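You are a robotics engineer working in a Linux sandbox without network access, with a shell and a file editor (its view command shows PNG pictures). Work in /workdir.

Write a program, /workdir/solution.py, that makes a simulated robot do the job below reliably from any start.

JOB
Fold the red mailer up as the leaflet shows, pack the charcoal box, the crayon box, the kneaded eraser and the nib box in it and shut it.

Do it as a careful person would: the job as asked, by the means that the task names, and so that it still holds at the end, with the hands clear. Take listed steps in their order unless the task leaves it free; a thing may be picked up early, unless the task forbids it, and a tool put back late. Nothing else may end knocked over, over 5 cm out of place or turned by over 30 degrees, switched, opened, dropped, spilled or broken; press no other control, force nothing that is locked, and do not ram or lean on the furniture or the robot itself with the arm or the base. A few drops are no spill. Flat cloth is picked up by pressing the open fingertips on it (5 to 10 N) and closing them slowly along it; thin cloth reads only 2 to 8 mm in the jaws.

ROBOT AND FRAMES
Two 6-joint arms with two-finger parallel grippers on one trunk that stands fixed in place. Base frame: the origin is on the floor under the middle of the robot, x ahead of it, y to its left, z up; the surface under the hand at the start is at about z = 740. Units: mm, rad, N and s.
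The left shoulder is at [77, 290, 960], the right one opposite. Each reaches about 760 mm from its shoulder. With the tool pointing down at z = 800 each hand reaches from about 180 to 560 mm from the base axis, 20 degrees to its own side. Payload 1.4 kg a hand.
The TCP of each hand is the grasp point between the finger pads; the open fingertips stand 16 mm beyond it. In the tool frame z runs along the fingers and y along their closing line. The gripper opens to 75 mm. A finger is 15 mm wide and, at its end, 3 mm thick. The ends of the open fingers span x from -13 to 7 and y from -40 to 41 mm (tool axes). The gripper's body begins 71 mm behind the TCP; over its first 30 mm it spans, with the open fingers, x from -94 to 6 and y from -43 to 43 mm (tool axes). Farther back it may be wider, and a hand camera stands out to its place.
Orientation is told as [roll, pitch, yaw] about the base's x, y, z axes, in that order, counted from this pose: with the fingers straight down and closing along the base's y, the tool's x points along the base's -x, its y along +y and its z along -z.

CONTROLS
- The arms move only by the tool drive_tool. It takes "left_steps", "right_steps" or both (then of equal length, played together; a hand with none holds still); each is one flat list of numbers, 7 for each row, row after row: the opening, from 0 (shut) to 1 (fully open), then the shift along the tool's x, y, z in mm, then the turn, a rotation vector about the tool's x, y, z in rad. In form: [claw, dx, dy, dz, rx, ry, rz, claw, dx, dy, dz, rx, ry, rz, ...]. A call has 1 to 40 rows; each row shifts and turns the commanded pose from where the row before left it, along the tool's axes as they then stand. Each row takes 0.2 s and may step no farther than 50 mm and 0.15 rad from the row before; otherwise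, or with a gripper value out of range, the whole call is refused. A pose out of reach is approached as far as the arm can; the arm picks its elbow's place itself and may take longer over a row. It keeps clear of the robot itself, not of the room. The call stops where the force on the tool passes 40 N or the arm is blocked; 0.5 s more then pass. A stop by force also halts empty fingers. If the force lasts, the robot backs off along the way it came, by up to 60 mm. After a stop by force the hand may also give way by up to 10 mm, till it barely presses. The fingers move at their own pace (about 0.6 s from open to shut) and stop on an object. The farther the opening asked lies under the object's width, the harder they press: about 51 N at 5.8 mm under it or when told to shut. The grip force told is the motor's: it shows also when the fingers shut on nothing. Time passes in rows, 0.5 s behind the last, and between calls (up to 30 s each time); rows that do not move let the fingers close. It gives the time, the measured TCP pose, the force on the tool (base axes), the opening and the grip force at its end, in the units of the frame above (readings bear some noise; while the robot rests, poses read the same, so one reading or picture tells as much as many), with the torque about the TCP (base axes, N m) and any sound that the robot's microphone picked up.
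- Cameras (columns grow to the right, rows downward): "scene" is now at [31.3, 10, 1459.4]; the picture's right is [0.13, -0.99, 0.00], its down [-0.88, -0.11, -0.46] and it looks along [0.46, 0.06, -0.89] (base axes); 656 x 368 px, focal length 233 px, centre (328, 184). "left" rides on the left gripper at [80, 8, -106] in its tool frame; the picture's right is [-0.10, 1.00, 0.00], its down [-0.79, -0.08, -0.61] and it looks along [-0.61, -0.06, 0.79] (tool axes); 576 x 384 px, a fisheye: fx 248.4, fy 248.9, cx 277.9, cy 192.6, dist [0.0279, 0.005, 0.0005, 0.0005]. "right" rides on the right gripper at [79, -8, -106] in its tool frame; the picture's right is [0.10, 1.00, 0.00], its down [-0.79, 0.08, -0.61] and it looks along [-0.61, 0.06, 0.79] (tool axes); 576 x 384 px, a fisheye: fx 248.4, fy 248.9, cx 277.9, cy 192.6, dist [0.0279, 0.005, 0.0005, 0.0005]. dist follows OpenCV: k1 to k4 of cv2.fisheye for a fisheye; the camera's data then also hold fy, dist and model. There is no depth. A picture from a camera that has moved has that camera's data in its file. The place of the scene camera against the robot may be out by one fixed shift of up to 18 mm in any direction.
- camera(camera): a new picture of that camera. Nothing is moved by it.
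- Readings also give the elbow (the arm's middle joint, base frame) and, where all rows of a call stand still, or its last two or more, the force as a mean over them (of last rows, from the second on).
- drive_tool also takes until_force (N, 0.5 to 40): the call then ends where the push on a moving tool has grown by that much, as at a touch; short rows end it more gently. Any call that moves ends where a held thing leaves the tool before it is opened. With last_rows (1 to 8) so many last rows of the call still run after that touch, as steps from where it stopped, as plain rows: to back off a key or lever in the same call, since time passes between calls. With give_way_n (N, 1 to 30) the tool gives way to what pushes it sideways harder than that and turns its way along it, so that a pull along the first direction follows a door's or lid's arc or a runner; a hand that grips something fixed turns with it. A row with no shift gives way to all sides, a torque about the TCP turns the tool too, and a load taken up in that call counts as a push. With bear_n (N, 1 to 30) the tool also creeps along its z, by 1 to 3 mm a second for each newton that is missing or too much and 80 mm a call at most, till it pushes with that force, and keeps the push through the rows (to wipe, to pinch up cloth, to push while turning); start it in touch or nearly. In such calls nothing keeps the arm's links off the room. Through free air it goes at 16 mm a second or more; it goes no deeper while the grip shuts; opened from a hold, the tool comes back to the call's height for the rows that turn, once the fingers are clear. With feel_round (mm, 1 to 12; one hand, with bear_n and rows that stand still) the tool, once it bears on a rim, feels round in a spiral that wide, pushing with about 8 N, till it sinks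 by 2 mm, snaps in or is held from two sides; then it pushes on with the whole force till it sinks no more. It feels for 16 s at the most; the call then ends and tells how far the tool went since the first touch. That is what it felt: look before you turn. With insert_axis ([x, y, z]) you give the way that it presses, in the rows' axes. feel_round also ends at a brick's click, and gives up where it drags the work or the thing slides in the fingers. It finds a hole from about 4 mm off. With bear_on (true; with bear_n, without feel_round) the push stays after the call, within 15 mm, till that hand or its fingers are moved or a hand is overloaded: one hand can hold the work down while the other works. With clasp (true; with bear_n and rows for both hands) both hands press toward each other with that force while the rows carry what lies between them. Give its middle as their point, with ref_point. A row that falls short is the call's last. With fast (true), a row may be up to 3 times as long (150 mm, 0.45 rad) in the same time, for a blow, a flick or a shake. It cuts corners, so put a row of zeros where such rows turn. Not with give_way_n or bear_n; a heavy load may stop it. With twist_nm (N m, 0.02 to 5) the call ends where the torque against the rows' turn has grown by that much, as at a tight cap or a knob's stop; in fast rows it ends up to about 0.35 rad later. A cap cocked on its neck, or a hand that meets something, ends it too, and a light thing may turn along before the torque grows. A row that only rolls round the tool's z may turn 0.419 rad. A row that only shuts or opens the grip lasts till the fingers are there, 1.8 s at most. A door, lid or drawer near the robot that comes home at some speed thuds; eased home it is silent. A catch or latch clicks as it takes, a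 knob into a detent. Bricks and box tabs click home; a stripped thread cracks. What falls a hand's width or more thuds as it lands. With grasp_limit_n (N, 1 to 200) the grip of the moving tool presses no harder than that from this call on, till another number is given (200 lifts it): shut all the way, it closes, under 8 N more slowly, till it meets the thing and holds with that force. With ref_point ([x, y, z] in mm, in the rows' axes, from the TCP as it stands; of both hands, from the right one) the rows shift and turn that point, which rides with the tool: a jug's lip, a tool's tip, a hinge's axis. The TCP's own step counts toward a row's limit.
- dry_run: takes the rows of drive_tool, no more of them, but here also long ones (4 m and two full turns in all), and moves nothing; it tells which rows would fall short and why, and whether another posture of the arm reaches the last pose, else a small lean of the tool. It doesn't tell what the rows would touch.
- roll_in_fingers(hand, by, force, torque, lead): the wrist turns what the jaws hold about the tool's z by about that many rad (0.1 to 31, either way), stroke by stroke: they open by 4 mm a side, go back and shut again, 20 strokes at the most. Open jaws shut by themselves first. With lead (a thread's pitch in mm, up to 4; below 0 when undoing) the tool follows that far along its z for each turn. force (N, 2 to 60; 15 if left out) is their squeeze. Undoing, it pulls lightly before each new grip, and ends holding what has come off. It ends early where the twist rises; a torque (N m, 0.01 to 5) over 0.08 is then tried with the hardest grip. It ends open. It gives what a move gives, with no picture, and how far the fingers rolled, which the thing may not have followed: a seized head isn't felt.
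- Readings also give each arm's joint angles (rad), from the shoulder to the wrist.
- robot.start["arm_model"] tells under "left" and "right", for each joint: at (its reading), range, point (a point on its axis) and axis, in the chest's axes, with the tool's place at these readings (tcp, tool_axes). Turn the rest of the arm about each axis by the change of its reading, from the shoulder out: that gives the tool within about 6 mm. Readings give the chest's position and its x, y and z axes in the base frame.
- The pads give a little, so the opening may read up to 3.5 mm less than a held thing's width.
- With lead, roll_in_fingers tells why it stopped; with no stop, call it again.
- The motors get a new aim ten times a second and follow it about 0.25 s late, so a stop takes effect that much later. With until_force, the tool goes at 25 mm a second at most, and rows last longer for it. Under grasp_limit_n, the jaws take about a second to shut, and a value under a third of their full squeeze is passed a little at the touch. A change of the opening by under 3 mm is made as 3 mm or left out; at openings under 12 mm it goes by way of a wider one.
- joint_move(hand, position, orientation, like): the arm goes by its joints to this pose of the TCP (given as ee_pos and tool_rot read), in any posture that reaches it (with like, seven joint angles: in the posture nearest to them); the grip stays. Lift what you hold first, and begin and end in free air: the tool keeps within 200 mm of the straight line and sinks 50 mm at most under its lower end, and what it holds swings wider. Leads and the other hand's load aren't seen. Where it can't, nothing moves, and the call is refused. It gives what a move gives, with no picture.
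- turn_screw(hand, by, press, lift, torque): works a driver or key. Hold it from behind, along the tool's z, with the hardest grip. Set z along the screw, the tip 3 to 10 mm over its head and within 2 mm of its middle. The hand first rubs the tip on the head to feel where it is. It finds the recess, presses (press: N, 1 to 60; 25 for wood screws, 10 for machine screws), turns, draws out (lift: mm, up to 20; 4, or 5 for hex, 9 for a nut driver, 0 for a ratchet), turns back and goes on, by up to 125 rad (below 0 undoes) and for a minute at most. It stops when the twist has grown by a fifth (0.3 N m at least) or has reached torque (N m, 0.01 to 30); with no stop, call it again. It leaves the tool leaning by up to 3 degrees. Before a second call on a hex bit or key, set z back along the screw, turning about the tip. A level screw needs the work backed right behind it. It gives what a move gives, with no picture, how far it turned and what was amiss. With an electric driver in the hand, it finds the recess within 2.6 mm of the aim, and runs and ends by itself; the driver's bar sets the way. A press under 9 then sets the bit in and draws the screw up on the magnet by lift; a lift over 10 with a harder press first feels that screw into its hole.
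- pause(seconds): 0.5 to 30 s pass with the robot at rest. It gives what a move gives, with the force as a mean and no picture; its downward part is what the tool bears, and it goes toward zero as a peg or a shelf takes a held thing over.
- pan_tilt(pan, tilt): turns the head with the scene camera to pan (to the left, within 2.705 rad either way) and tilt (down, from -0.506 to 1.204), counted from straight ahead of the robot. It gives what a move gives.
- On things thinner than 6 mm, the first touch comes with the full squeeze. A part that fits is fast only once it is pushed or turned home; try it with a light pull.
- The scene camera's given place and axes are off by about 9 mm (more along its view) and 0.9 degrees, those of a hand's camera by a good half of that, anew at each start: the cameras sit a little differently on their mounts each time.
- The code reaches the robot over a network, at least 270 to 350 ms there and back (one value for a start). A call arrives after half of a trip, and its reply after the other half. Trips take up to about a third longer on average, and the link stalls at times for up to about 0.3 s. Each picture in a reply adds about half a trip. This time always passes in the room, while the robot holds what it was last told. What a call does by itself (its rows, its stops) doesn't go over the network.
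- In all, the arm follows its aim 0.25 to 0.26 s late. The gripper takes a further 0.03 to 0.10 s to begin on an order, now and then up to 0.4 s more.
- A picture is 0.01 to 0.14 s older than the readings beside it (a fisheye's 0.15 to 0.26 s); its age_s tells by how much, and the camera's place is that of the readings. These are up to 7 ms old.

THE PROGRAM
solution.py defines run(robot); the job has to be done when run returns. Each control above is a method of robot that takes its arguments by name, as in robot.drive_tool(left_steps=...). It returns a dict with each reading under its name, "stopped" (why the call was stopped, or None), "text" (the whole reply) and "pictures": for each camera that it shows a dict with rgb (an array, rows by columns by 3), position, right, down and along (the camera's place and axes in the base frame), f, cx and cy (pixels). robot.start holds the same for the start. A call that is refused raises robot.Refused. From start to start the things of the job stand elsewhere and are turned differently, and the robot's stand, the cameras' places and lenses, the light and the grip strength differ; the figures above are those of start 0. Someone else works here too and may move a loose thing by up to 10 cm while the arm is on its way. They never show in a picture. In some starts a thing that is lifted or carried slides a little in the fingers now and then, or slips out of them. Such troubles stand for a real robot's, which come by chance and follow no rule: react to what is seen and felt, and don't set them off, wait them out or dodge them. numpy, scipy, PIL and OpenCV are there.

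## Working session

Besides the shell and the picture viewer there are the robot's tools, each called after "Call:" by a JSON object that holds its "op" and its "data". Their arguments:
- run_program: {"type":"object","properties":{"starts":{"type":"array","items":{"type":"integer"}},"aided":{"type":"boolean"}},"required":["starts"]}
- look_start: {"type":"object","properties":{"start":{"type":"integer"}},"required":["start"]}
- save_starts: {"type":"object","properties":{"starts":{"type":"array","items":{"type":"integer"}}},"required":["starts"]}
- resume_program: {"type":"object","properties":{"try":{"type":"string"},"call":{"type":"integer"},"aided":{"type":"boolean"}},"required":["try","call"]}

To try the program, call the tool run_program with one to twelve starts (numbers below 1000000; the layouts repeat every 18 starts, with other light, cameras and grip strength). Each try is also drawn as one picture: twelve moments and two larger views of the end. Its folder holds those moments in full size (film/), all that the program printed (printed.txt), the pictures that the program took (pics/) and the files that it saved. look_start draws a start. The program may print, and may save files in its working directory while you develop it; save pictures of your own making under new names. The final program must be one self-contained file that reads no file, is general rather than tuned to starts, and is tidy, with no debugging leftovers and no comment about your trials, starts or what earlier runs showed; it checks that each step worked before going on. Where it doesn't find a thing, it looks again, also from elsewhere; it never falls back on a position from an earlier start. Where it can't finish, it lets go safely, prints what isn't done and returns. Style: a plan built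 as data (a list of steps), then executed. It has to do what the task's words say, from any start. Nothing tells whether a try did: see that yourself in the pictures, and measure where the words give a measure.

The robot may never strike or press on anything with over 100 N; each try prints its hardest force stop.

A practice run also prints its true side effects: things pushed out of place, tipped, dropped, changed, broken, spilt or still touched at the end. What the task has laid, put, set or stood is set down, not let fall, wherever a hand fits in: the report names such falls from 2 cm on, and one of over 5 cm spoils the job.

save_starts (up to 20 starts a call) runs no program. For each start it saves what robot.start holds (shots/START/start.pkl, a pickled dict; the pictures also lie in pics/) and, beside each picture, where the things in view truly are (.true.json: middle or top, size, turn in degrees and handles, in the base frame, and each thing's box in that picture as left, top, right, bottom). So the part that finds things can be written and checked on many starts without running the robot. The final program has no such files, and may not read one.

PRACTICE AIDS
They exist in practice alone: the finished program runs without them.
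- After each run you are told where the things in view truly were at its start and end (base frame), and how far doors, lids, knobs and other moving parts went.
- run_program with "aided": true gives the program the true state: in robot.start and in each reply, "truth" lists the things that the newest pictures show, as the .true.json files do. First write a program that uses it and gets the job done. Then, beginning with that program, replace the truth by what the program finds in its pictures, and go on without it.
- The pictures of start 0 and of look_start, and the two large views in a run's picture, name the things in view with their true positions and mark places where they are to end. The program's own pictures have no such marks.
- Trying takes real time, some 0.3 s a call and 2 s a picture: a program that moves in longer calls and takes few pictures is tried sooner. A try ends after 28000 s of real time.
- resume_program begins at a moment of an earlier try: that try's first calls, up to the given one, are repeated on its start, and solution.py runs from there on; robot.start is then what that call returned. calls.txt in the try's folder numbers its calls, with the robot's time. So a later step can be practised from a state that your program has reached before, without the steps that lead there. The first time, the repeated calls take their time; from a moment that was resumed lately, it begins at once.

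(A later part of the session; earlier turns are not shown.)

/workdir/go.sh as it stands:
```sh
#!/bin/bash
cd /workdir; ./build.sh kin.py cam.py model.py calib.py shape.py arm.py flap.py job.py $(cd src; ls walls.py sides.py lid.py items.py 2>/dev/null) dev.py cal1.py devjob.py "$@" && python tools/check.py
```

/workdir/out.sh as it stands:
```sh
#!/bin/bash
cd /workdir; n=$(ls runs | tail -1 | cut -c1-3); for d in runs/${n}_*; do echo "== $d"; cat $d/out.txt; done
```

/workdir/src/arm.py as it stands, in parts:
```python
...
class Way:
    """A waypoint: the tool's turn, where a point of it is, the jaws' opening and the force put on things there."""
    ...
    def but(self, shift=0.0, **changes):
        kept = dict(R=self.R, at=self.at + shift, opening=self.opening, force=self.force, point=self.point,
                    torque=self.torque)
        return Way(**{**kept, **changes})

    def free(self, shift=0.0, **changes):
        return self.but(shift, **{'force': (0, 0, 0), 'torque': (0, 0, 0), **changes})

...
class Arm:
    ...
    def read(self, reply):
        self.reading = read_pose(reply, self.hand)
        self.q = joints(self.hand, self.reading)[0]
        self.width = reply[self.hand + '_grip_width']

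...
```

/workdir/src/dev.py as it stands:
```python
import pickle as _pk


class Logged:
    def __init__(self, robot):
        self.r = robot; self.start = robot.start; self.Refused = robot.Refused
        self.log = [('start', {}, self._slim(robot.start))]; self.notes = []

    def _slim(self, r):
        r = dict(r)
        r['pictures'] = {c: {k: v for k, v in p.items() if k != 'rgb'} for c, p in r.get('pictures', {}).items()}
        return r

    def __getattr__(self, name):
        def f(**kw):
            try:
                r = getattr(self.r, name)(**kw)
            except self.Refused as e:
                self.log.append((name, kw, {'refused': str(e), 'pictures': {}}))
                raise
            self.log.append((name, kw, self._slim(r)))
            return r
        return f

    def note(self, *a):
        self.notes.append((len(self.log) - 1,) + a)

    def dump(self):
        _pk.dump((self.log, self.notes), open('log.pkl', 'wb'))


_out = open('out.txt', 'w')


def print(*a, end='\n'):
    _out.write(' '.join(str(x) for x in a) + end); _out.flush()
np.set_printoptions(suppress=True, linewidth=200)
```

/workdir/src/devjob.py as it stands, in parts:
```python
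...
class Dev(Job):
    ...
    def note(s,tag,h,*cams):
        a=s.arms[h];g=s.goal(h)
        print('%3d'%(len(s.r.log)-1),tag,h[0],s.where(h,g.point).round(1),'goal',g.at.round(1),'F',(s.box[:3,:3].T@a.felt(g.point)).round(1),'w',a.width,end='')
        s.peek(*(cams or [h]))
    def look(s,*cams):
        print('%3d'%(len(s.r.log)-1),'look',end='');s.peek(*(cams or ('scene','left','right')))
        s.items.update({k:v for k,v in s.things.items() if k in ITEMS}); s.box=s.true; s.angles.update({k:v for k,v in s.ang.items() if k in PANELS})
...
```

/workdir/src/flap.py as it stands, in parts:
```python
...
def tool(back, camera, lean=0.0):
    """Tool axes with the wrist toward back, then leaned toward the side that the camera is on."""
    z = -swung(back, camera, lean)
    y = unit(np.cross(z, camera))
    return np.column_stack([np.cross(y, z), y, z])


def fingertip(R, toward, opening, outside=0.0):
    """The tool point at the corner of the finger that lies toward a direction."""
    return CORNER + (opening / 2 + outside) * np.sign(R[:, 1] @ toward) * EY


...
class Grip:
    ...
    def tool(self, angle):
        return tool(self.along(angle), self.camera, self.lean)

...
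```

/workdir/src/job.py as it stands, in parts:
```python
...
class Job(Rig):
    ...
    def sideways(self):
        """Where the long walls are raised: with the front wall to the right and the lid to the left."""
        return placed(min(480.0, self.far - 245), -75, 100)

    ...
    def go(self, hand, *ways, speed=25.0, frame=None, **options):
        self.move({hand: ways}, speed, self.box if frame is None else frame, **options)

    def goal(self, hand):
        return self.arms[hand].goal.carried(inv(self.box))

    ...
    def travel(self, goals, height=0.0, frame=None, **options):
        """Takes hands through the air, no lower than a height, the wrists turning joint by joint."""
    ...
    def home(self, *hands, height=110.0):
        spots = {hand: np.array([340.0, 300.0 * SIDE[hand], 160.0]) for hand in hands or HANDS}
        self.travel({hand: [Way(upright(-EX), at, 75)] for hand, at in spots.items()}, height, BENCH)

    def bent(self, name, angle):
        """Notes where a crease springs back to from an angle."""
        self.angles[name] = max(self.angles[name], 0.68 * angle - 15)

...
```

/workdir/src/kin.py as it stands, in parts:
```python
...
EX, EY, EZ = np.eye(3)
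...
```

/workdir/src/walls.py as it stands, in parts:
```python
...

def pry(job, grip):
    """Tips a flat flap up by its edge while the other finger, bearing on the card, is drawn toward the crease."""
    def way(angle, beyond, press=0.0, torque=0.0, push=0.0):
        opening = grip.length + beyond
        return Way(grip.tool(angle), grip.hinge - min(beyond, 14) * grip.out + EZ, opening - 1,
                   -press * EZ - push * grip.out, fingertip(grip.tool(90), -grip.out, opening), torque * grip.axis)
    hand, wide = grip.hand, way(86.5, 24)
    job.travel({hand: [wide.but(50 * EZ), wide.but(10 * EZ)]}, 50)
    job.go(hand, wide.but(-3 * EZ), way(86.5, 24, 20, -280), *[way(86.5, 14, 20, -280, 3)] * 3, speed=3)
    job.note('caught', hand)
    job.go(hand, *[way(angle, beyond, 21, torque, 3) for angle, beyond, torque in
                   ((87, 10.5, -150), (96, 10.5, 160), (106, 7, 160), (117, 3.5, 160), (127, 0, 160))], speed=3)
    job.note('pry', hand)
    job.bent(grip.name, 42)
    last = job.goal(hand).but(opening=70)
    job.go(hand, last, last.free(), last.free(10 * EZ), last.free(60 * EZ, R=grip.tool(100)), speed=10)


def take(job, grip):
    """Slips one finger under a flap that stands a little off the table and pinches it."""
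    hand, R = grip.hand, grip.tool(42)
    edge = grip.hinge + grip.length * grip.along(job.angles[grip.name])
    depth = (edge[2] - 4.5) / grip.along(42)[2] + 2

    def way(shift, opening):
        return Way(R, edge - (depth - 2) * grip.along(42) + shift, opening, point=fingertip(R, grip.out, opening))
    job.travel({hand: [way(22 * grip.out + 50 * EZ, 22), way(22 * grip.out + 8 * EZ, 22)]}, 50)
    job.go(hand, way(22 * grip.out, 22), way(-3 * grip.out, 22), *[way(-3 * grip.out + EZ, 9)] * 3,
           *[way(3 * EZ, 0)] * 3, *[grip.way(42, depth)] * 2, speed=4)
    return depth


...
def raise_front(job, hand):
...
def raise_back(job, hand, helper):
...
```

Call:
{"op": "resume_program", "data": {"try": "028_start1", "call": 46, "aided": true}}

```text
start 1: the program ran to its end; ended at 184 s after 48 calls; force stops 0; side effects: none; picture: runs/032_start1/film.png
truly, at the start (base frame, mm): red mailer middle [377.0, 3.0, 741.0], turned -87.0 degrees; charcoal box middle [542.0, 316.0, 748.0], turned -117.0 degrees; red mailer inside top [381.0, 3.0, 743.0], turned -87.0 degrees; crayon box middle [357.0, -305.0, 748.0], turned -44.0 degrees; kneaded eraser middle [378.0, 283.0, 748.0], turned 107.0 degrees; nib box middle [585.0, -254.0, 748.0], turned 97.0 degrees; red mailer right front ear middle [306.0, -118.0, 741.0], turned to -0.0 degrees (shut 90.0, open 0.0); red mailer left front ear middle [295.0, 117.0, 741.0], turned to -0.0 degrees (shut 90.0, open 0.0); red mailer left wall top middle [370.0, 158.0, 741.0], turned to -0.0 degrees (shut 90.0, open 0.0); red mailer left inner wall middle [368.0, 187.0, 741.0], turned to 0.0 degrees (shut 90.0, open 0.0); red mailer left outer wall middle [371.0, 128.0, 741.0], turned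 to -0.0 degrees (shut 90.0, open 0.0); red mailer right outer wall middle [383.0, -122.0, 741.0], turned to -0.0 degrees (shut 90.0, open 0.0); red mailer right wall top middle [384.0, -152.0, 741.0], turned to -0.0 degrees (shut 90.0, open 0.0); red mailer right inner wall middle [386.0, -180.0, 741.0], turned to 0.0 degrees (shut 90.0, open 0.0); red mailer front wall middle [299.0, -1.0, 741.0], turned to 0.0 degrees (shut 90.0, open 0.0); red mailer left back ear middle [448.0, 124.0, 741.0], turned to 0.0 degrees (shut 90.0, open 0.0)
truly, at the end (base frame, mm): red mailer middle [475.0, -116.0, 742.0], turned 4.0 degrees; charcoal box middle [542.0, 316.0, 748.0], turned -117.0 degrees; red mailer inside top [475.0, -112.0, 743.0], turned 4.0 degrees; crayon box middle [347.0, -384.0, 748.0], turned 0.0 degrees; kneaded eraser middle [375.0, 294.0, 748.0], turned 179.0 degrees; nib box middle [546.0, -372.0, 748.0], turned 30.0 degrees; red mailer left front ear middle [364.0, -200.0, 748.0], turned to 0.0 degrees (shut 90.0, open 0.0); red mailer left wall top middle [320.0, -128.0, 742.0], turned to 0.0 degrees (shut 90.0, open 0.0); red mailer left inner wall middle [292.0, -130.0, 742.0], turned to 0.0 degrees (shut 90.0, open 0.0); red mailer left outer wall middle [350.0, -125.0, 742.0], turned to 0.3 degrees (shut 90.0, open 0.0); red mailer front wall middle [481.0, -192.0, 748.0], turned to 15.1 degrees (shut 90.0, open 0.0); red mailer tuck flap middle [457.0, 110.0, 748.0], turned to 17.1 degrees (shut 90.0, open 0.0); red mailer left back ear middle [352.0, -48.0, 742.0], turned to 0.1 degrees (shut 90.0, open 0.0); red mailer left lid wing middle [357.0, 31.0, 742.0], turned to 0.1 degrees (shut 90.0, open 0.0); red mailer lid middle [463.0, 38.0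, 742.0], turned to -0.0 degrees (shut 90.0, open 0.0); red mailer right front ear middle [598.0, -182.0, 748.0], turned to 0.1 degrees (shut 90.0, open 0.0)
truly, parts that move: red mailer right front ear turns from 90 (shut) to 0 (open) degrees: -0 at the start, -0 to 0.1 on the way, 0.1 at the end; red mailer left front ear turns from 90 (shut) to 0 (open) degrees: -0 at the start, -0 to -0 on the way, 0 at the end; red mailer left wall top turns from 90 (shut) to 0 (open) degrees: -0 at the start, -0 to -0 on the way, 0 at the end; red mailer left inner wall turns from 90 (shut) to 0 (open) degrees: 0 at the start, 0 to 0 on the way, 0 at the end; red mailer left outer wall turns from 90 (shut) to 0 (open) degrees: -0 at the start, -0 to 0.3 on the way, 0.3 at the end; red mailer right outer wall turns from 90 (shut) to 0 (open) degrees: -0 at the start, -0 to -0 on the way, 0 at the end; red mailer right wall top turns from 90 (shut) to 0 (open) degrees: -0 at the start, -0 to -0 on the way, -0 at the end; red mailer right inner wall turns from 90 (shut) to 0 (open) degrees: 0 at the start, 0 to 0 on the way, 0 at the end
```

```bash
cd /workdir && ./out.sh | sed 's/| box.*tilt . //'
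```

```text
== runs/032_start1
  0 look  {}
-- tuck lean 32 a 10 f 16 press 22 m 300 tilt 86.5 push 3
shut rear -2.7 z 2.4 anchor 17.7 z 5.1 dx 1.7 w 60.7 12.1 F [  2.  -5. -26.]  {}
2 rear -0.6 z 6.4 anchor 13.8 z 4.5 dx 1.2 w 58.8 14.6 F [  1.  -3. -26.]  {'tuck': 5.6}
6 rear -1.1 z 10.4 anchor 13.7 z 4.4 dx 1.1 w 58.5 12.7 F [  2.  -3. -25.]  {'tuck': 10.8}
10 rear -2.0 z 14.2 anchor 13.3 z 4.5 dx 0.8 w 57.7 12.3 F [  1.  -2. -25.]  {'tuck': 15.3}
14 rear -3.3 z 17.9 anchor 9.7 z 5.0 dx 0.5 w 53.6 11.3 F [  1.  -2. -24.]  {'tuck': 19.5}
19 rear -4.1 z 21.0 anchor 1.7 z 5.5 dx 0.2 w 45.9 9.1 F [  1.  -2. -24.]  {'tuck': 23.2}
25 rear -5.4 z 23.4 anchor -0.4 z 3.9 dx 0.2 w 44.4 8.2 F [  1.  -2. -23.]  {'tuck': 28.8}
32 rear -7.3 z 27.9 anchor -0.9 z 4.1 dx 0.2 w 44.4 6.5 F [  0.  -2. -22.]  {'tuck': 35.3}
38 rear -10.0 z 32.1 anchor -2.9 z 5.4 dx 0.3 w 42.2 0.1 F [  0.  -2. -21.]  {'tuck': 41.1}
 23 look  {'tuck': 17.1}
-- front lean 32 a 10 f 16 press 22 m 300 tilt 86.5 push 3
shut rear 5.0 z 0.1 anchor 9.9 z 2.2 dx 0.5 w 67.0 14.7 F [  1.   5. -24.]  {}
2 rear 4.5 z 4.4 anchor 8.1 z 2.5 dx 0.5 w 64.8 14.8 F [  1.   3. -24.]  {'front': 4.2}
6 rear 3.8 z 9.5 anchor 8.5 z 2.9 dx 0.5 w 64.8 14.4 F [  1.   3. -24.]  {'front': 9.4}
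10 rear 2.5 z 14.8 anchor 8.9 z 3.9 dx 0.5 w 64.4 12.7 F [  1.   2. -24.]  {'front': 14.9}
14 rear 0.9 z 19.9 anchor 8.8 z 4.6 dx 0.6 w 63.6 13.7 F [  1.   2. -24.]  {'front': 19.8}
19 rear -1.9 z 25.6 anchor 9.2 z 4.7 dx 0.5 w 62.9 12.8 F [  1.   2. -24.]  {'front': 26.8}
25 rear -4.8 z 32.7 anchor 4.4 z 7.2 dx 0.7 w 57.7 10.5 F [  1.   2. -23.]  {'front': 33.0}
32 rear -7.0 z 35.1 anchor -2.6 z 6.2 dx 0.6 w 51.4 7.8 F [ -0.   3. -21.]  {'front': 37.8}
38 rear -9.7 z 37.9 anchor -4.5 z 5.9 dx 0.3 w 49.6 4.9 F [ -1.   4. -20.]  {'front': 15.1}
 46 look  {}
```

```bash
cd /workdir && python - <<'E'
s=open('src/walls.py').read()
a=s.index("def pry");b=s.index("def take")
s=s[:a]+'''def pry(job, grip):
    """Tips a flat flap up by its edge while the other finger bears on the card beyond its crease."""
    hand, wide, shut = grip.hand, grip.length + 22, grip.length - 2
    anchor = fingertip(grip.tool(90), -grip.out, grip.length + 11)

    def way(angle, opening, press=0.0, torque=0.0, push=0.0):
        return Way(grip.tool(angle), grip.hinge - 11 * grip.out + EZ, opening, -press * EZ - push * grip.out, anchor,
                   torque * grip.axis)
    job.travel({hand: [way(86.5, wide).but(50 * EZ), way(86.5, wide).but(10 * EZ)]}, 50)
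    job.go(hand, way(86.5, wide).but(-3 * EZ), way(86.5, wide, 22, -300), speed=3)
    job.go(hand, *[way(86.5, shut, 22, -300, 3.5)] * 2, grasp_limit_n=16)
    job.go(hand, *[way(angle, shut, 22, min(160, 12 * (angle - 90)), 3.5)
                   for angle in (*range(88, 112, 2), 120, 127)], speed=3)
    job.note('pry', hand)
    job.bent(grip.name, 42)
    last = job.goal(hand).but(opening=70)
    job.go(hand, last, last.free(), last.free(10 * EZ), last.free(60 * EZ, R=grip.tool(100)), speed=10,
           grasp_limit_n=200)


'''+s[b:]
open('src/walls.py','w').write(s)
E
cat > src/m5.py <<'E'
def main(job):
    if hasattr(job,'mock'): job.box=job.sideways()
    job.look('scene')
    for i in range(3): raise_front(job,'right');job.look('scene','right')
    job.home('right')
    for i in range(3): raise_back(job,'left','right');job.look('scene','left')
E
./go.sh m5.py
```

```text
ok 33 calls 113 s
```

Call:
{"op": "resume_program", "data": {"try": "028_start1", "call": 46, "aided": true}}

```text
start 1: the program ran to its end; ended at 238 s after 52 calls; force stops 0; side effects: none; picture: runs/033_start1/film.png
truly, at the start (base frame, mm): red mailer middle [377.0, 3.0, 741.0], turned -87.0 degrees; charcoal box middle [542.0, 316.0, 748.0], turned -117.0 degrees; red mailer inside top [381.0, 3.0, 743.0], turned -87.0 degrees; crayon box middle [357.0, -305.0, 748.0], turned -44.0 degrees; kneaded eraser middle [378.0, 283.0, 748.0], turned 107.0 degrees; nib box middle [585.0, -254.0, 748.0], turned 97.0 degrees; red mailer right front ear middle [306.0, -118.0, 741.0], turned to -0.0 degrees (shut 90.0, open 0.0); red mailer left front ear middle [295.0, 117.0, 741.0], turned to -0.0 degrees (shut 90.0, open 0.0); red mailer left wall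 top middle [370.0, 158.0, 741.0], turned to -0.0 degrees (shut 90.0, open 0.0); red mailer left inner wall middle [368.0, 187.0, 741.0], turned to 0.0 degrees (shut 90.0, open 0.0); red mailer left outer wall middle [371.0, 128.0, 741.0], turned to -0.0 degrees (shut 90.0, open 0.0); red mailer right outer wall middle [383.0, -122.0, 741.0], turned to -0.0 degrees (shut 90.0, open 0.0); red mailer right wall top middle [384.0, -152.0, 741.0], turned to -0.0 degrees (shut 90.0, open 0.0); red mailer right inner wall middle [386.0, -180.0, 741.0], turned to 0.0 degrees (shut 90.0, open 0.0); red mailer front wall middle [299.0, -1.0, 741.0], turned to 0.0 degrees (shut 90.0, open 0.0); red mailer left back ear middle [448.0, 124.0, 741.0], turned to 0.0 degrees (shut 90.0, open 0.0)
truly, at the end (base frame, mm): red mailer middle [482.0, -130.0, 741.0], turned 7.0 degrees; charcoal box middle [542.0, 316.0, 748.0], turned -117.0 degrees; red mailer inside top [481.0, -127.0, 743.0], turned 7.0 degrees; crayon box middle [347.0, -384.0, 748.0], turned 0.0 degrees; kneaded eraser middle [375.0, 294.0, 748.0], turned 179.0 degrees; nib box middle [546.0, -372.0, 748.0], turned 30.0 degrees; red mailer lid middle [467.0, -16.0, 822.0], turned to 4.7 degrees (shut 90.0, open 0.0); red mailer front wall middle [489.0, -187.0, 767.0], turned to 77.4 degrees (shut 90.0, open 0.0); red mailer tuck flap middle [463.0, 20.0, 885.0], turned to 18.4 degrees (shut 90.0, open 0.0); red mailer back wall middle [473.0, -62.0, 762.0], turned to 49.5 degrees (shut 90.0, open 0.0); red mailer right lid wing middle [572.0, -2.0, 823.0], turned to 0.1 degrees (shut 90.0, open 0.0); red mailer left lid wing middle [362.0, -29.0, 823.0], turned to 0.2 degrees (shut 90.0, open 0.0); red mailer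 left front ear middle [373.0, -204.0, 766.0], turned to -5.1 degrees (shut 90.0, open 0.0); red mailer right front ear middle [605.0, -174.0, 766.0], turned to -5.1 degrees (shut 90.0, open 0.0); red mailer right back ear middle [589.0, -49.0, 761.0], turned to 0.1 degrees (shut 90.0, open 0.0); red mailer left back ear middle [357.0, -78.0, 761.0], turned to 0.3 degrees (shut 90.0, open 0.0)
truly, parts that move: red mailer right front ear turns from 90 (shut) to 0 (open) degrees: -0 at the start, -13.5 to 0.1 on the way, -5.1 at the end; red mailer left front ear turns from 90 (shut) to 0 (open) degrees: -0 at the start, -13.5 to -0 on the way, -5.1 at the end; red mailer left wall top turns from 90 (shut) to 0 (open) degrees: -0 at the start, -0 to -0 on the way, 0 at the end; red mailer left inner wall turns from 90 (shut) to 0 (open) degrees: 0 at the start, 0 to 0 on the way, 0 at the end; red mailer left outer wall turns from 90 (shut) to 0 (open) degrees: -0 at the start, -0 to 1 on the way, 0.5 at the end; red mailer right outer wall turns from 90 (shut) to 0 (open) degrees: -0 at the start, -0 to 0.7 on the way, 0.3 at the end; red mailer right wall top turns from 90 (shut) to 0 (open) degrees: -0 at the start, -0.1 to 0.7 on the way, 0.7 at the end; red mailer right inner wall turns from 90 (shut) to 0 (open) degrees: 0 at the start, 0 to 0 on the way, 0 at the end
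```

```bash
cd /workdir && ./out.sh
```

```text
== runs/033_start1
  0 look  | box [127.  89.  92.] z 1.0 tilt 0 {}
  5 pry r [-44.2 -47.3   1.9] goal [-40.  -40.6   2.5] F [ -0.5   3.1 -20.8] w 48.8  | box [ 1.  1. -1.] z 1.0 tilt 0 {'front': 16.3}
  7 look  | box [ 2.  6. -1.] z 1.0 tilt 0 {}
 14 look  | box [ 4.  7. -0.] z 1.0 tilt 0 {'front': 46.0}
 19 front 150 r [-41.4 -25.2  25.5] goal [-40.  -23.8  17.5] F [ 1.4  0.3 -4.2] w 2.6  | box [ 5.  4. -0.] z 5.0 tilt 5 {'front': 144.0, 'front ear L': -13.5, 'front ear R': -13.5, 'back': 5.1}
 23 look  | box [ 2.  3. -0.] z 1.0 tilt 0 {'front': 77.7, 'front ear L': -5.1, 'front ear R': -5.1, 'back': -0.0}
 30 pry l [-43.4 199.2   0.6] goal [-35.  192.8   2.5] F [  0.   -2.8 -21.7] w 42.9  | box [ 1. -0. -0.] z 1.0 tilt 0 {'tuck': 40.6}
 32 look  | box [ 2. -4. -0.] z 1.0 tilt 0 {'tuck': 15.3}
 38 under l [ -6.  237.3  17.1] goal [  0.  220.2  23.7] F [ 1.5 -6.3 -1.3] w 0.0  | box [ 0.  0. -0.] z 0.0 tilt 0 {'tuck': 31.3}
TEXT ['the right forearm leant on something, up to 6 N']
 40 106 l [-2.9 37.4 54.1] goal [ 0.  39.8 48.1] F [ 0.2 -3.7 -1.4] w 0.0  | box [-0. -1. -0.] z 0.0 tilt 0 {'back': 103.6, 'lid': 3.0, 'tuck': 21.9}
TEXT ['the right forearm leant on something, up to 5 N']
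 43 look  | box [-0. -2. -0.] z 1.0 tilt 0 {'back': 51.9, 'tuck': 18.5}
 48 148 l [-15.8  18.5  12.4] goal [ 0.  16.8 25. ] F [ 0.3 -0.2 -1. ] w 0.0  | box [-1. -9.  1.] z 29.0 tilt 34 {'front': 91.0, 'back': 56.6}
 50 look  | box [ -1. -21.   3.] z 0.0 tilt 0 {'front': 77.4, 'back': 49.5}
```

```bash
cd /workdir && python tools/mont.py last 3 0.85 -9: ; ls runs/033_start1/film | head -20
```

```text
9
00_112s.png
01_123s.png
02_133s.png
03_144s.png
04_153s.png
05_166s.png
06_184s.png
07_196s.png
08_207s.png
09_223s.png
10_237s.png
11_238s.png
```

View /workdir/pics/t.png

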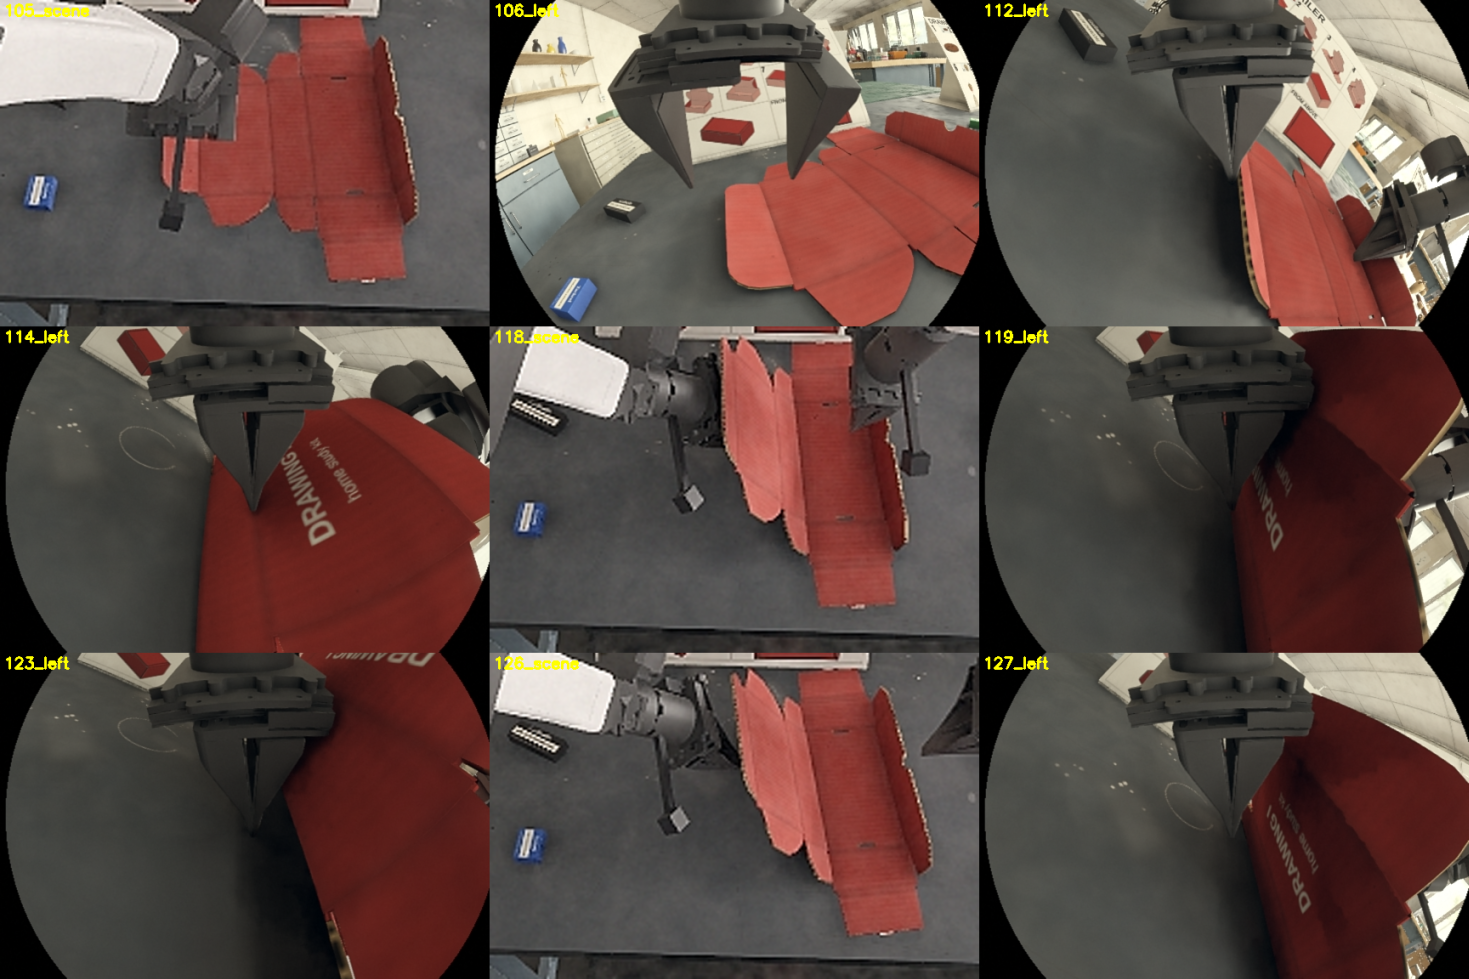

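```bash
cd /workdir && ls src tools && wc -l src/*.py && cat go.sh build.sh && cat src/model.py src/arm.py
```

```text
src:
arm.py
cal1.py
calib.py
cam.py
dev.py
devjob.py
exp1.py
exp2.py
exp3.py
flap.py
items.py
job.py
kin.py
m1.py
m2.py
m3.py
m4.py
m5.py
model.py
shape.py
walls.py

tools:
calls.py
check.py
common.py
layouts.py
mock.py
mont.py
pre.py
top.py
trace.py
view.py
  139 src/arm.py
    2 src/cal1.py
  131 src/calib.py
   32 src/cam.py
   37 src/dev.py
   41 src/devjob.py
   47 src/exp1.py
   42 src/exp2.py
   63 src/exp3.py
   80 src/flap.py
   87 src/items.py
   75 src/job.py
  100 src/kin.py
   43 src/m1.py
   56 src/m2.py
   13 src/m3.py
   10 src/m4.py
    6 src/m5.py
   78 src/model.py
   30 src/shape.py
  150 src/walls.py
 1262 total
#!/bin/bash
cd /workdir; ./build.sh kin.py cam.py model.py calib.py shape.py arm.py flap.py job.py $(cd src; ls walls.py sides.py lid.py items.py 2>/dev/null) dev.py cal1.py devjob.py "$@" && python tools/check.py
#!/bin/bash
cd /workdir/src; cat "$@" > ../solution.py
TABLE, CARD = 740.0, 3.0


def mirrored(half):
    return half + [(-x, y) for x, y in half[::-1]]


def blank():
    """The mailer's panels, flat: name -> parent, point on the crease, crease axis, outline."""
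    panels = {
        'floor': (None, (0, 0), EX, mirrored([(98.2, -51.6), (98.2, 51.6)])),
        'front': ('floor', (0, -51.6), -EX,
                  mirrored([(4, -93.6), (9, -97.5), (10.5, -103.7), (94.8, -103.7), (94.8, -51.6)])),
        'back': ('floor', (0, 51.6), EX, mirrored([(94.8, 51.6), (94.8, 104.5)])),
        'lid': ('back', (0, 104.5), EX, mirrored([(86.9, 104.5), (86.9, 203.8)])),
        'tuck': ('lid', (0, 203.8), EX,
                 mirrored([(82.3, 203.8), (81.6, 232.0), (77.5, 241.0), (69.5, 247.3), (60.0, 249.4)])),
    }
    ear = [(94.8, 54.7), (138.0, 54.7), (141.5, 58.0), (141.5, 85.9), (115.4, 100.8), (94.8, 101.5)]
    for tag, s in (('L', -1), ('R', 1)):
        for name, parent, crease, outline in (
                ('front ear', 'front', 94.8, [(x, -y) for x, y in ear[::-1]]),
                ('back ear', 'back', 94.8, ear),
                ('outer', 'floor', 98.2, [(98.2, -52.6), (151.2, -52.6), (151.2, 52.6), (98.2, 52.6)]),
                ('top', 'outer ' + tag, 151.2, [(151.2, -48.8), (158.2, -48.6), (158.2, 48.6), (151.2, 48.8)]),
                ('inner', 'top ' + tag, 158.2, [(158.2, -48.6), (207.9, -45.5), (207.9, 45.5), (158.2, 48.6)]),
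                ('wing', 'lid', 86.9, [(86.9, 107.5), (99.3, 109.6), (113.4, 121.4), (130.0, 147.4),
                                       (130.0, 181.0), (86.9, 196.4)])):
            panels[name + ' ' + tag] = (parent, (s * crease, 0), -s * EY, [(s * x, y) for x, y in outline[::s]])
    return {name: (parent, np.array([*at, 0.0]), axis, np.array([(x, y, 0.0) for x, y in outline]))
            for name, (parent, at, axis, outline) in panels.items()}


PANELS = blank()


def frames(angles):
    """Each panel's flat coordinates -> the box's axes (origin on the table), for crease angles in degrees."""
    out = {}
    for name, (parent, at, axis, _) in PANELS.items():
        if parent is None:
            out[name] = pose(None, (0, 0, CARD / 2))
        else:
            R = turn(axis * np.radians(angles.get(name, 0.0)))
            out[name] = out[parent] @ pose(R, at - R @ at)
    return out


def on_table(x, y, yaw):
    return pose(turn(yaw * EZ), (x, y, TABLE))


def place_of(T):
    return np.array([T[0, 3], T[1, 3], np.arctan2(T[1, 0], T[0, 0])])


def along_outline(outline, step, margin):
    """Points along a panel's outline, and the outline's direction at each."""
    points, ways = [], []
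    for a, b in zip(outline, np.roll(outline, -1, 0)):
        length = np.linalg.norm(b - a)
        if length > 2 * margin:
            t = np.linspace(margin, length - margin, int(length / step) + 2)
            points.append(a + t[:, None] * (b - a) / length)
            ways.append(np.tile((b - a) / length, (len(t), 1)))
    return np.vstack(points), np.vstack(ways)


def flat_edges():
    """Points on the cut edge of the flat blank's upper face, and the edge's direction."""
    points, ways = [np.vstack(x) for x in zip(*[along_outline(p[3], 5.0, 3.0) for p in PANELS.values()])]
    beyond = points + 5.0 * np.cross(ways, EZ)
    free = np.array([all(cv2.pointPolygonTest(p[3][:, :2].astype(np.float32), (float(x), float(y)), True) < -3.5
                         for p in PANELS.values()) for x, y, _ in beyond])
    return points[free] + CARD * EZ, ways[free]


FLAT_EDGES = flat_edges()
TIP = np.array([0.0, 0.0, 16.0])
LAG = np.array([4.8, 6.0, 9.0, 6.8, 7.3, 6.2]) * 1e-3
LAG_BY_LOAD = np.array([0.0, 0.85, 0.0, 2.0, 4.0, 0.0]) * 1e-3


class Trouble(Exception):
    """A step could not be done."""


class Way:
    """A waypoint: the tool's turn, where a point of it is, the jaws' opening and the force put on things there."""

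    def __init__(self, R, at, opening, force=(0, 0, 0), point=TIP, torque=(0, 0, 0)):
        self.R, self.opening = R, float(opening)
        self.at, self.force, self.point, self.torque = [np.array(v, float) for v in (at, force, point, torque)]
        self.pose = pose(R, self.at - R @ self.point)

    def but(self, shift=0.0, **changes):
        kept = dict(R=self.R, at=self.at + shift, opening=self.opening, force=self.force, point=self.point,
                    torque=self.torque)
        return Way(**{**kept, **changes})

    def free(self, shift=0.0, **changes):
        return self.but(shift, **{'force': (0, 0, 0), 'torque': (0, 0, 0), **changes})

    def carried(self, T):
        R = T[:3, :3]
        return Way(R @ self.R, apply(T, self.at), self.opening, R @ self.force, self.point, R @ self.torque)

    def about(self, point):
        lever = self.R @ (self.point - point)
        return self.but(-lever, point=point, torque=self.torque + np.cross(lever, self.force))

    def toward(self, other, t):
        start = self.about(other.point)
        at, force, torque = [(1 - t) * getattr(start, k) + t * getattr(other, k) for k in ('at', 'force', 'torque')]
        return Way(self.R @ turn(t * rotvec(self.R.T @ other.R)), at, other.opening, force, other.point, torque)

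    def rows_to(self, other, speed):
        start = self.about(other.point)
        return 1 + int(max(np.linalg.norm(other.at - start.at) / speed,
                           np.linalg.norm(rotvec(self.R.T @ other.R)) / min(0.11, 0.04 + speed / 200),
                           np.linalg.norm((other.force - self.force) * [1, 1, 0.4]) / 1.3,
                           abs(other.opening - self.opening) / 20))


class Arm:
    """Turns true tool poses into rows for the motors, allowing for the arm's flaws and its joints' friction."""

    def __init__(self, hand, reply):
        self.hand = hand
        self.flaws = FLAW_MEAN.copy()
        self.heading = np.zeros(6)
        self.read(reply)
        self.rest(75.0)

    def read(self, reply):
        self.reading = read_pose(reply, self.hand)
        self.q = joints(self.hand, self.reading)[0]
        self.width = reply[self.hand + '_grip_width']

    def rest(self, opening):
        """Takes the place that was read as the one commanded."""
        self.command, self.aim = self.reading, self.q
        self.goal = self.here(opening)

    def trail(self):
        return joints(self.hand, self.command)[0] - self.q

    def load(self):
        return gravity(self.hand, self.q) - STIFFNESS * self.trail()

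    def now(self):
        return true_pose(self.hand, self.flaws, self.q, self.load())

    def here(self, opening, point=TIP):
        T = self.now()
        return Way(T[:3, :3], apply(T, point), opening, point=point)

    def felt(self, point=TIP):
        """The force that a point of the tool puts on what it touches, from how far the joints trail."""
        J = jacobian(self.hand, self.q)
        J = (J[:3] + np.cross(J[3:].T, self.reading[:3, :3] @ point).T) / 1e3
        friction = LAG + LAG_BY_LOAD * np.abs(self.load())
        return np.linalg.lstsq((J / (STIFFNESS * friction)).T, self.trail() / friction - 0.8 * self.heading,
                               rcond=None)[0]

    def solve(self, way):
        """Motor angles that truly give this waypoint, their room to the limits, and the lead the command needs."""
        wrench = np.r_[way.force, way.about(np.zeros(3)).torque] / 1e3
        q, room = joints(self.hand, way.pose)
        for _ in range(3):
            push, weight = jacobian(self.hand, q).T @ wrench, gravity(self.hand, q)
            lead = push / STIFFNESS + self.heading * (LAG + LAG_BY_LOAD * np.abs(weight - push))
            truly = true_pose(self.hand, self.flaws, q, weight - STIFFNESS * lead)
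            q, room = joints(self.hand, way.pose @ inv(truly) @ forward(self.hand, q))
        return q, room, lead

    def row(self, way):
        q, room, _ = self.solve(way)
        if room < -0.01:
            raise Trouble('the %s hand cannot reach %s' % (self.hand, way.at.round()))
        self.heading = np.clip(self.heading + (q - self.aim) / 0.003, -1, 1)
        self.aim, _, lead = self.solve(way)
        command = forward(self.hand, self.aim + lead)
        step = inv(self.command) @ command
        shift, spin = step[:3, 3], rotvec(step[:3, :3])
        share = 1 / max(1.0, np.linalg.norm(shift) / 49.0, np.linalg.norm(spin) / 0.148)
        self.command, self.goal = self.command @ pose(turn(share * spin), share * shift), way
        return [min(1.0, max(0.0, way.opening / 75.0)), *(share * shift), *(share * spin)]


class Rig:
    """Both arms, driven together along waypoints."""

    def __init__(self, robot):
        self.robot = robot
        self.arms = {hand: Arm(hand, robot.start) for hand in HANDS}
        self.heard = ''

    def move(self, paths, speed=25.0, frame=np.eye(4), **options):
        """Takes each hand through its waypoints, the n-th ones together; speed is in mm a row."""
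        last, rows = {hand: self.arms[hand].goal for hand in paths}, []
        for k in range(max(map(len, paths.values()))):
            ahead = {hand: path[min(k, len(path) - 1)].carried(frame) for hand, path in paths.items()}
            n = max(last[hand].rows_to(ahead[hand], speed) for hand in paths)
            rows += [{hand: last[hand].toward(ahead[hand], (i + 1) / n) for hand in paths} for i in range(n)]
            last = ahead
        for i in range(0, len(rows), 40):
            steps = {hand + '_steps': [float(x) for row in rows[i:i + 40] for x in self.arms[hand].row(row[hand])]
                     for hand in paths}
            reply = self.robot.drive_tool(**steps, **options)
            self.heard += reply['text']
            for arm in self.arms.values():
                arm.read(reply)
            if reply['stopped'] or 'out of reach' in reply['text']:
                for hand in paths:
                    self.arms[hand].rest(self.arms[hand].goal.opening)
                raise Trouble('a move was cut short: %s' % (reply['stopped'] or 'out of reach'))
```

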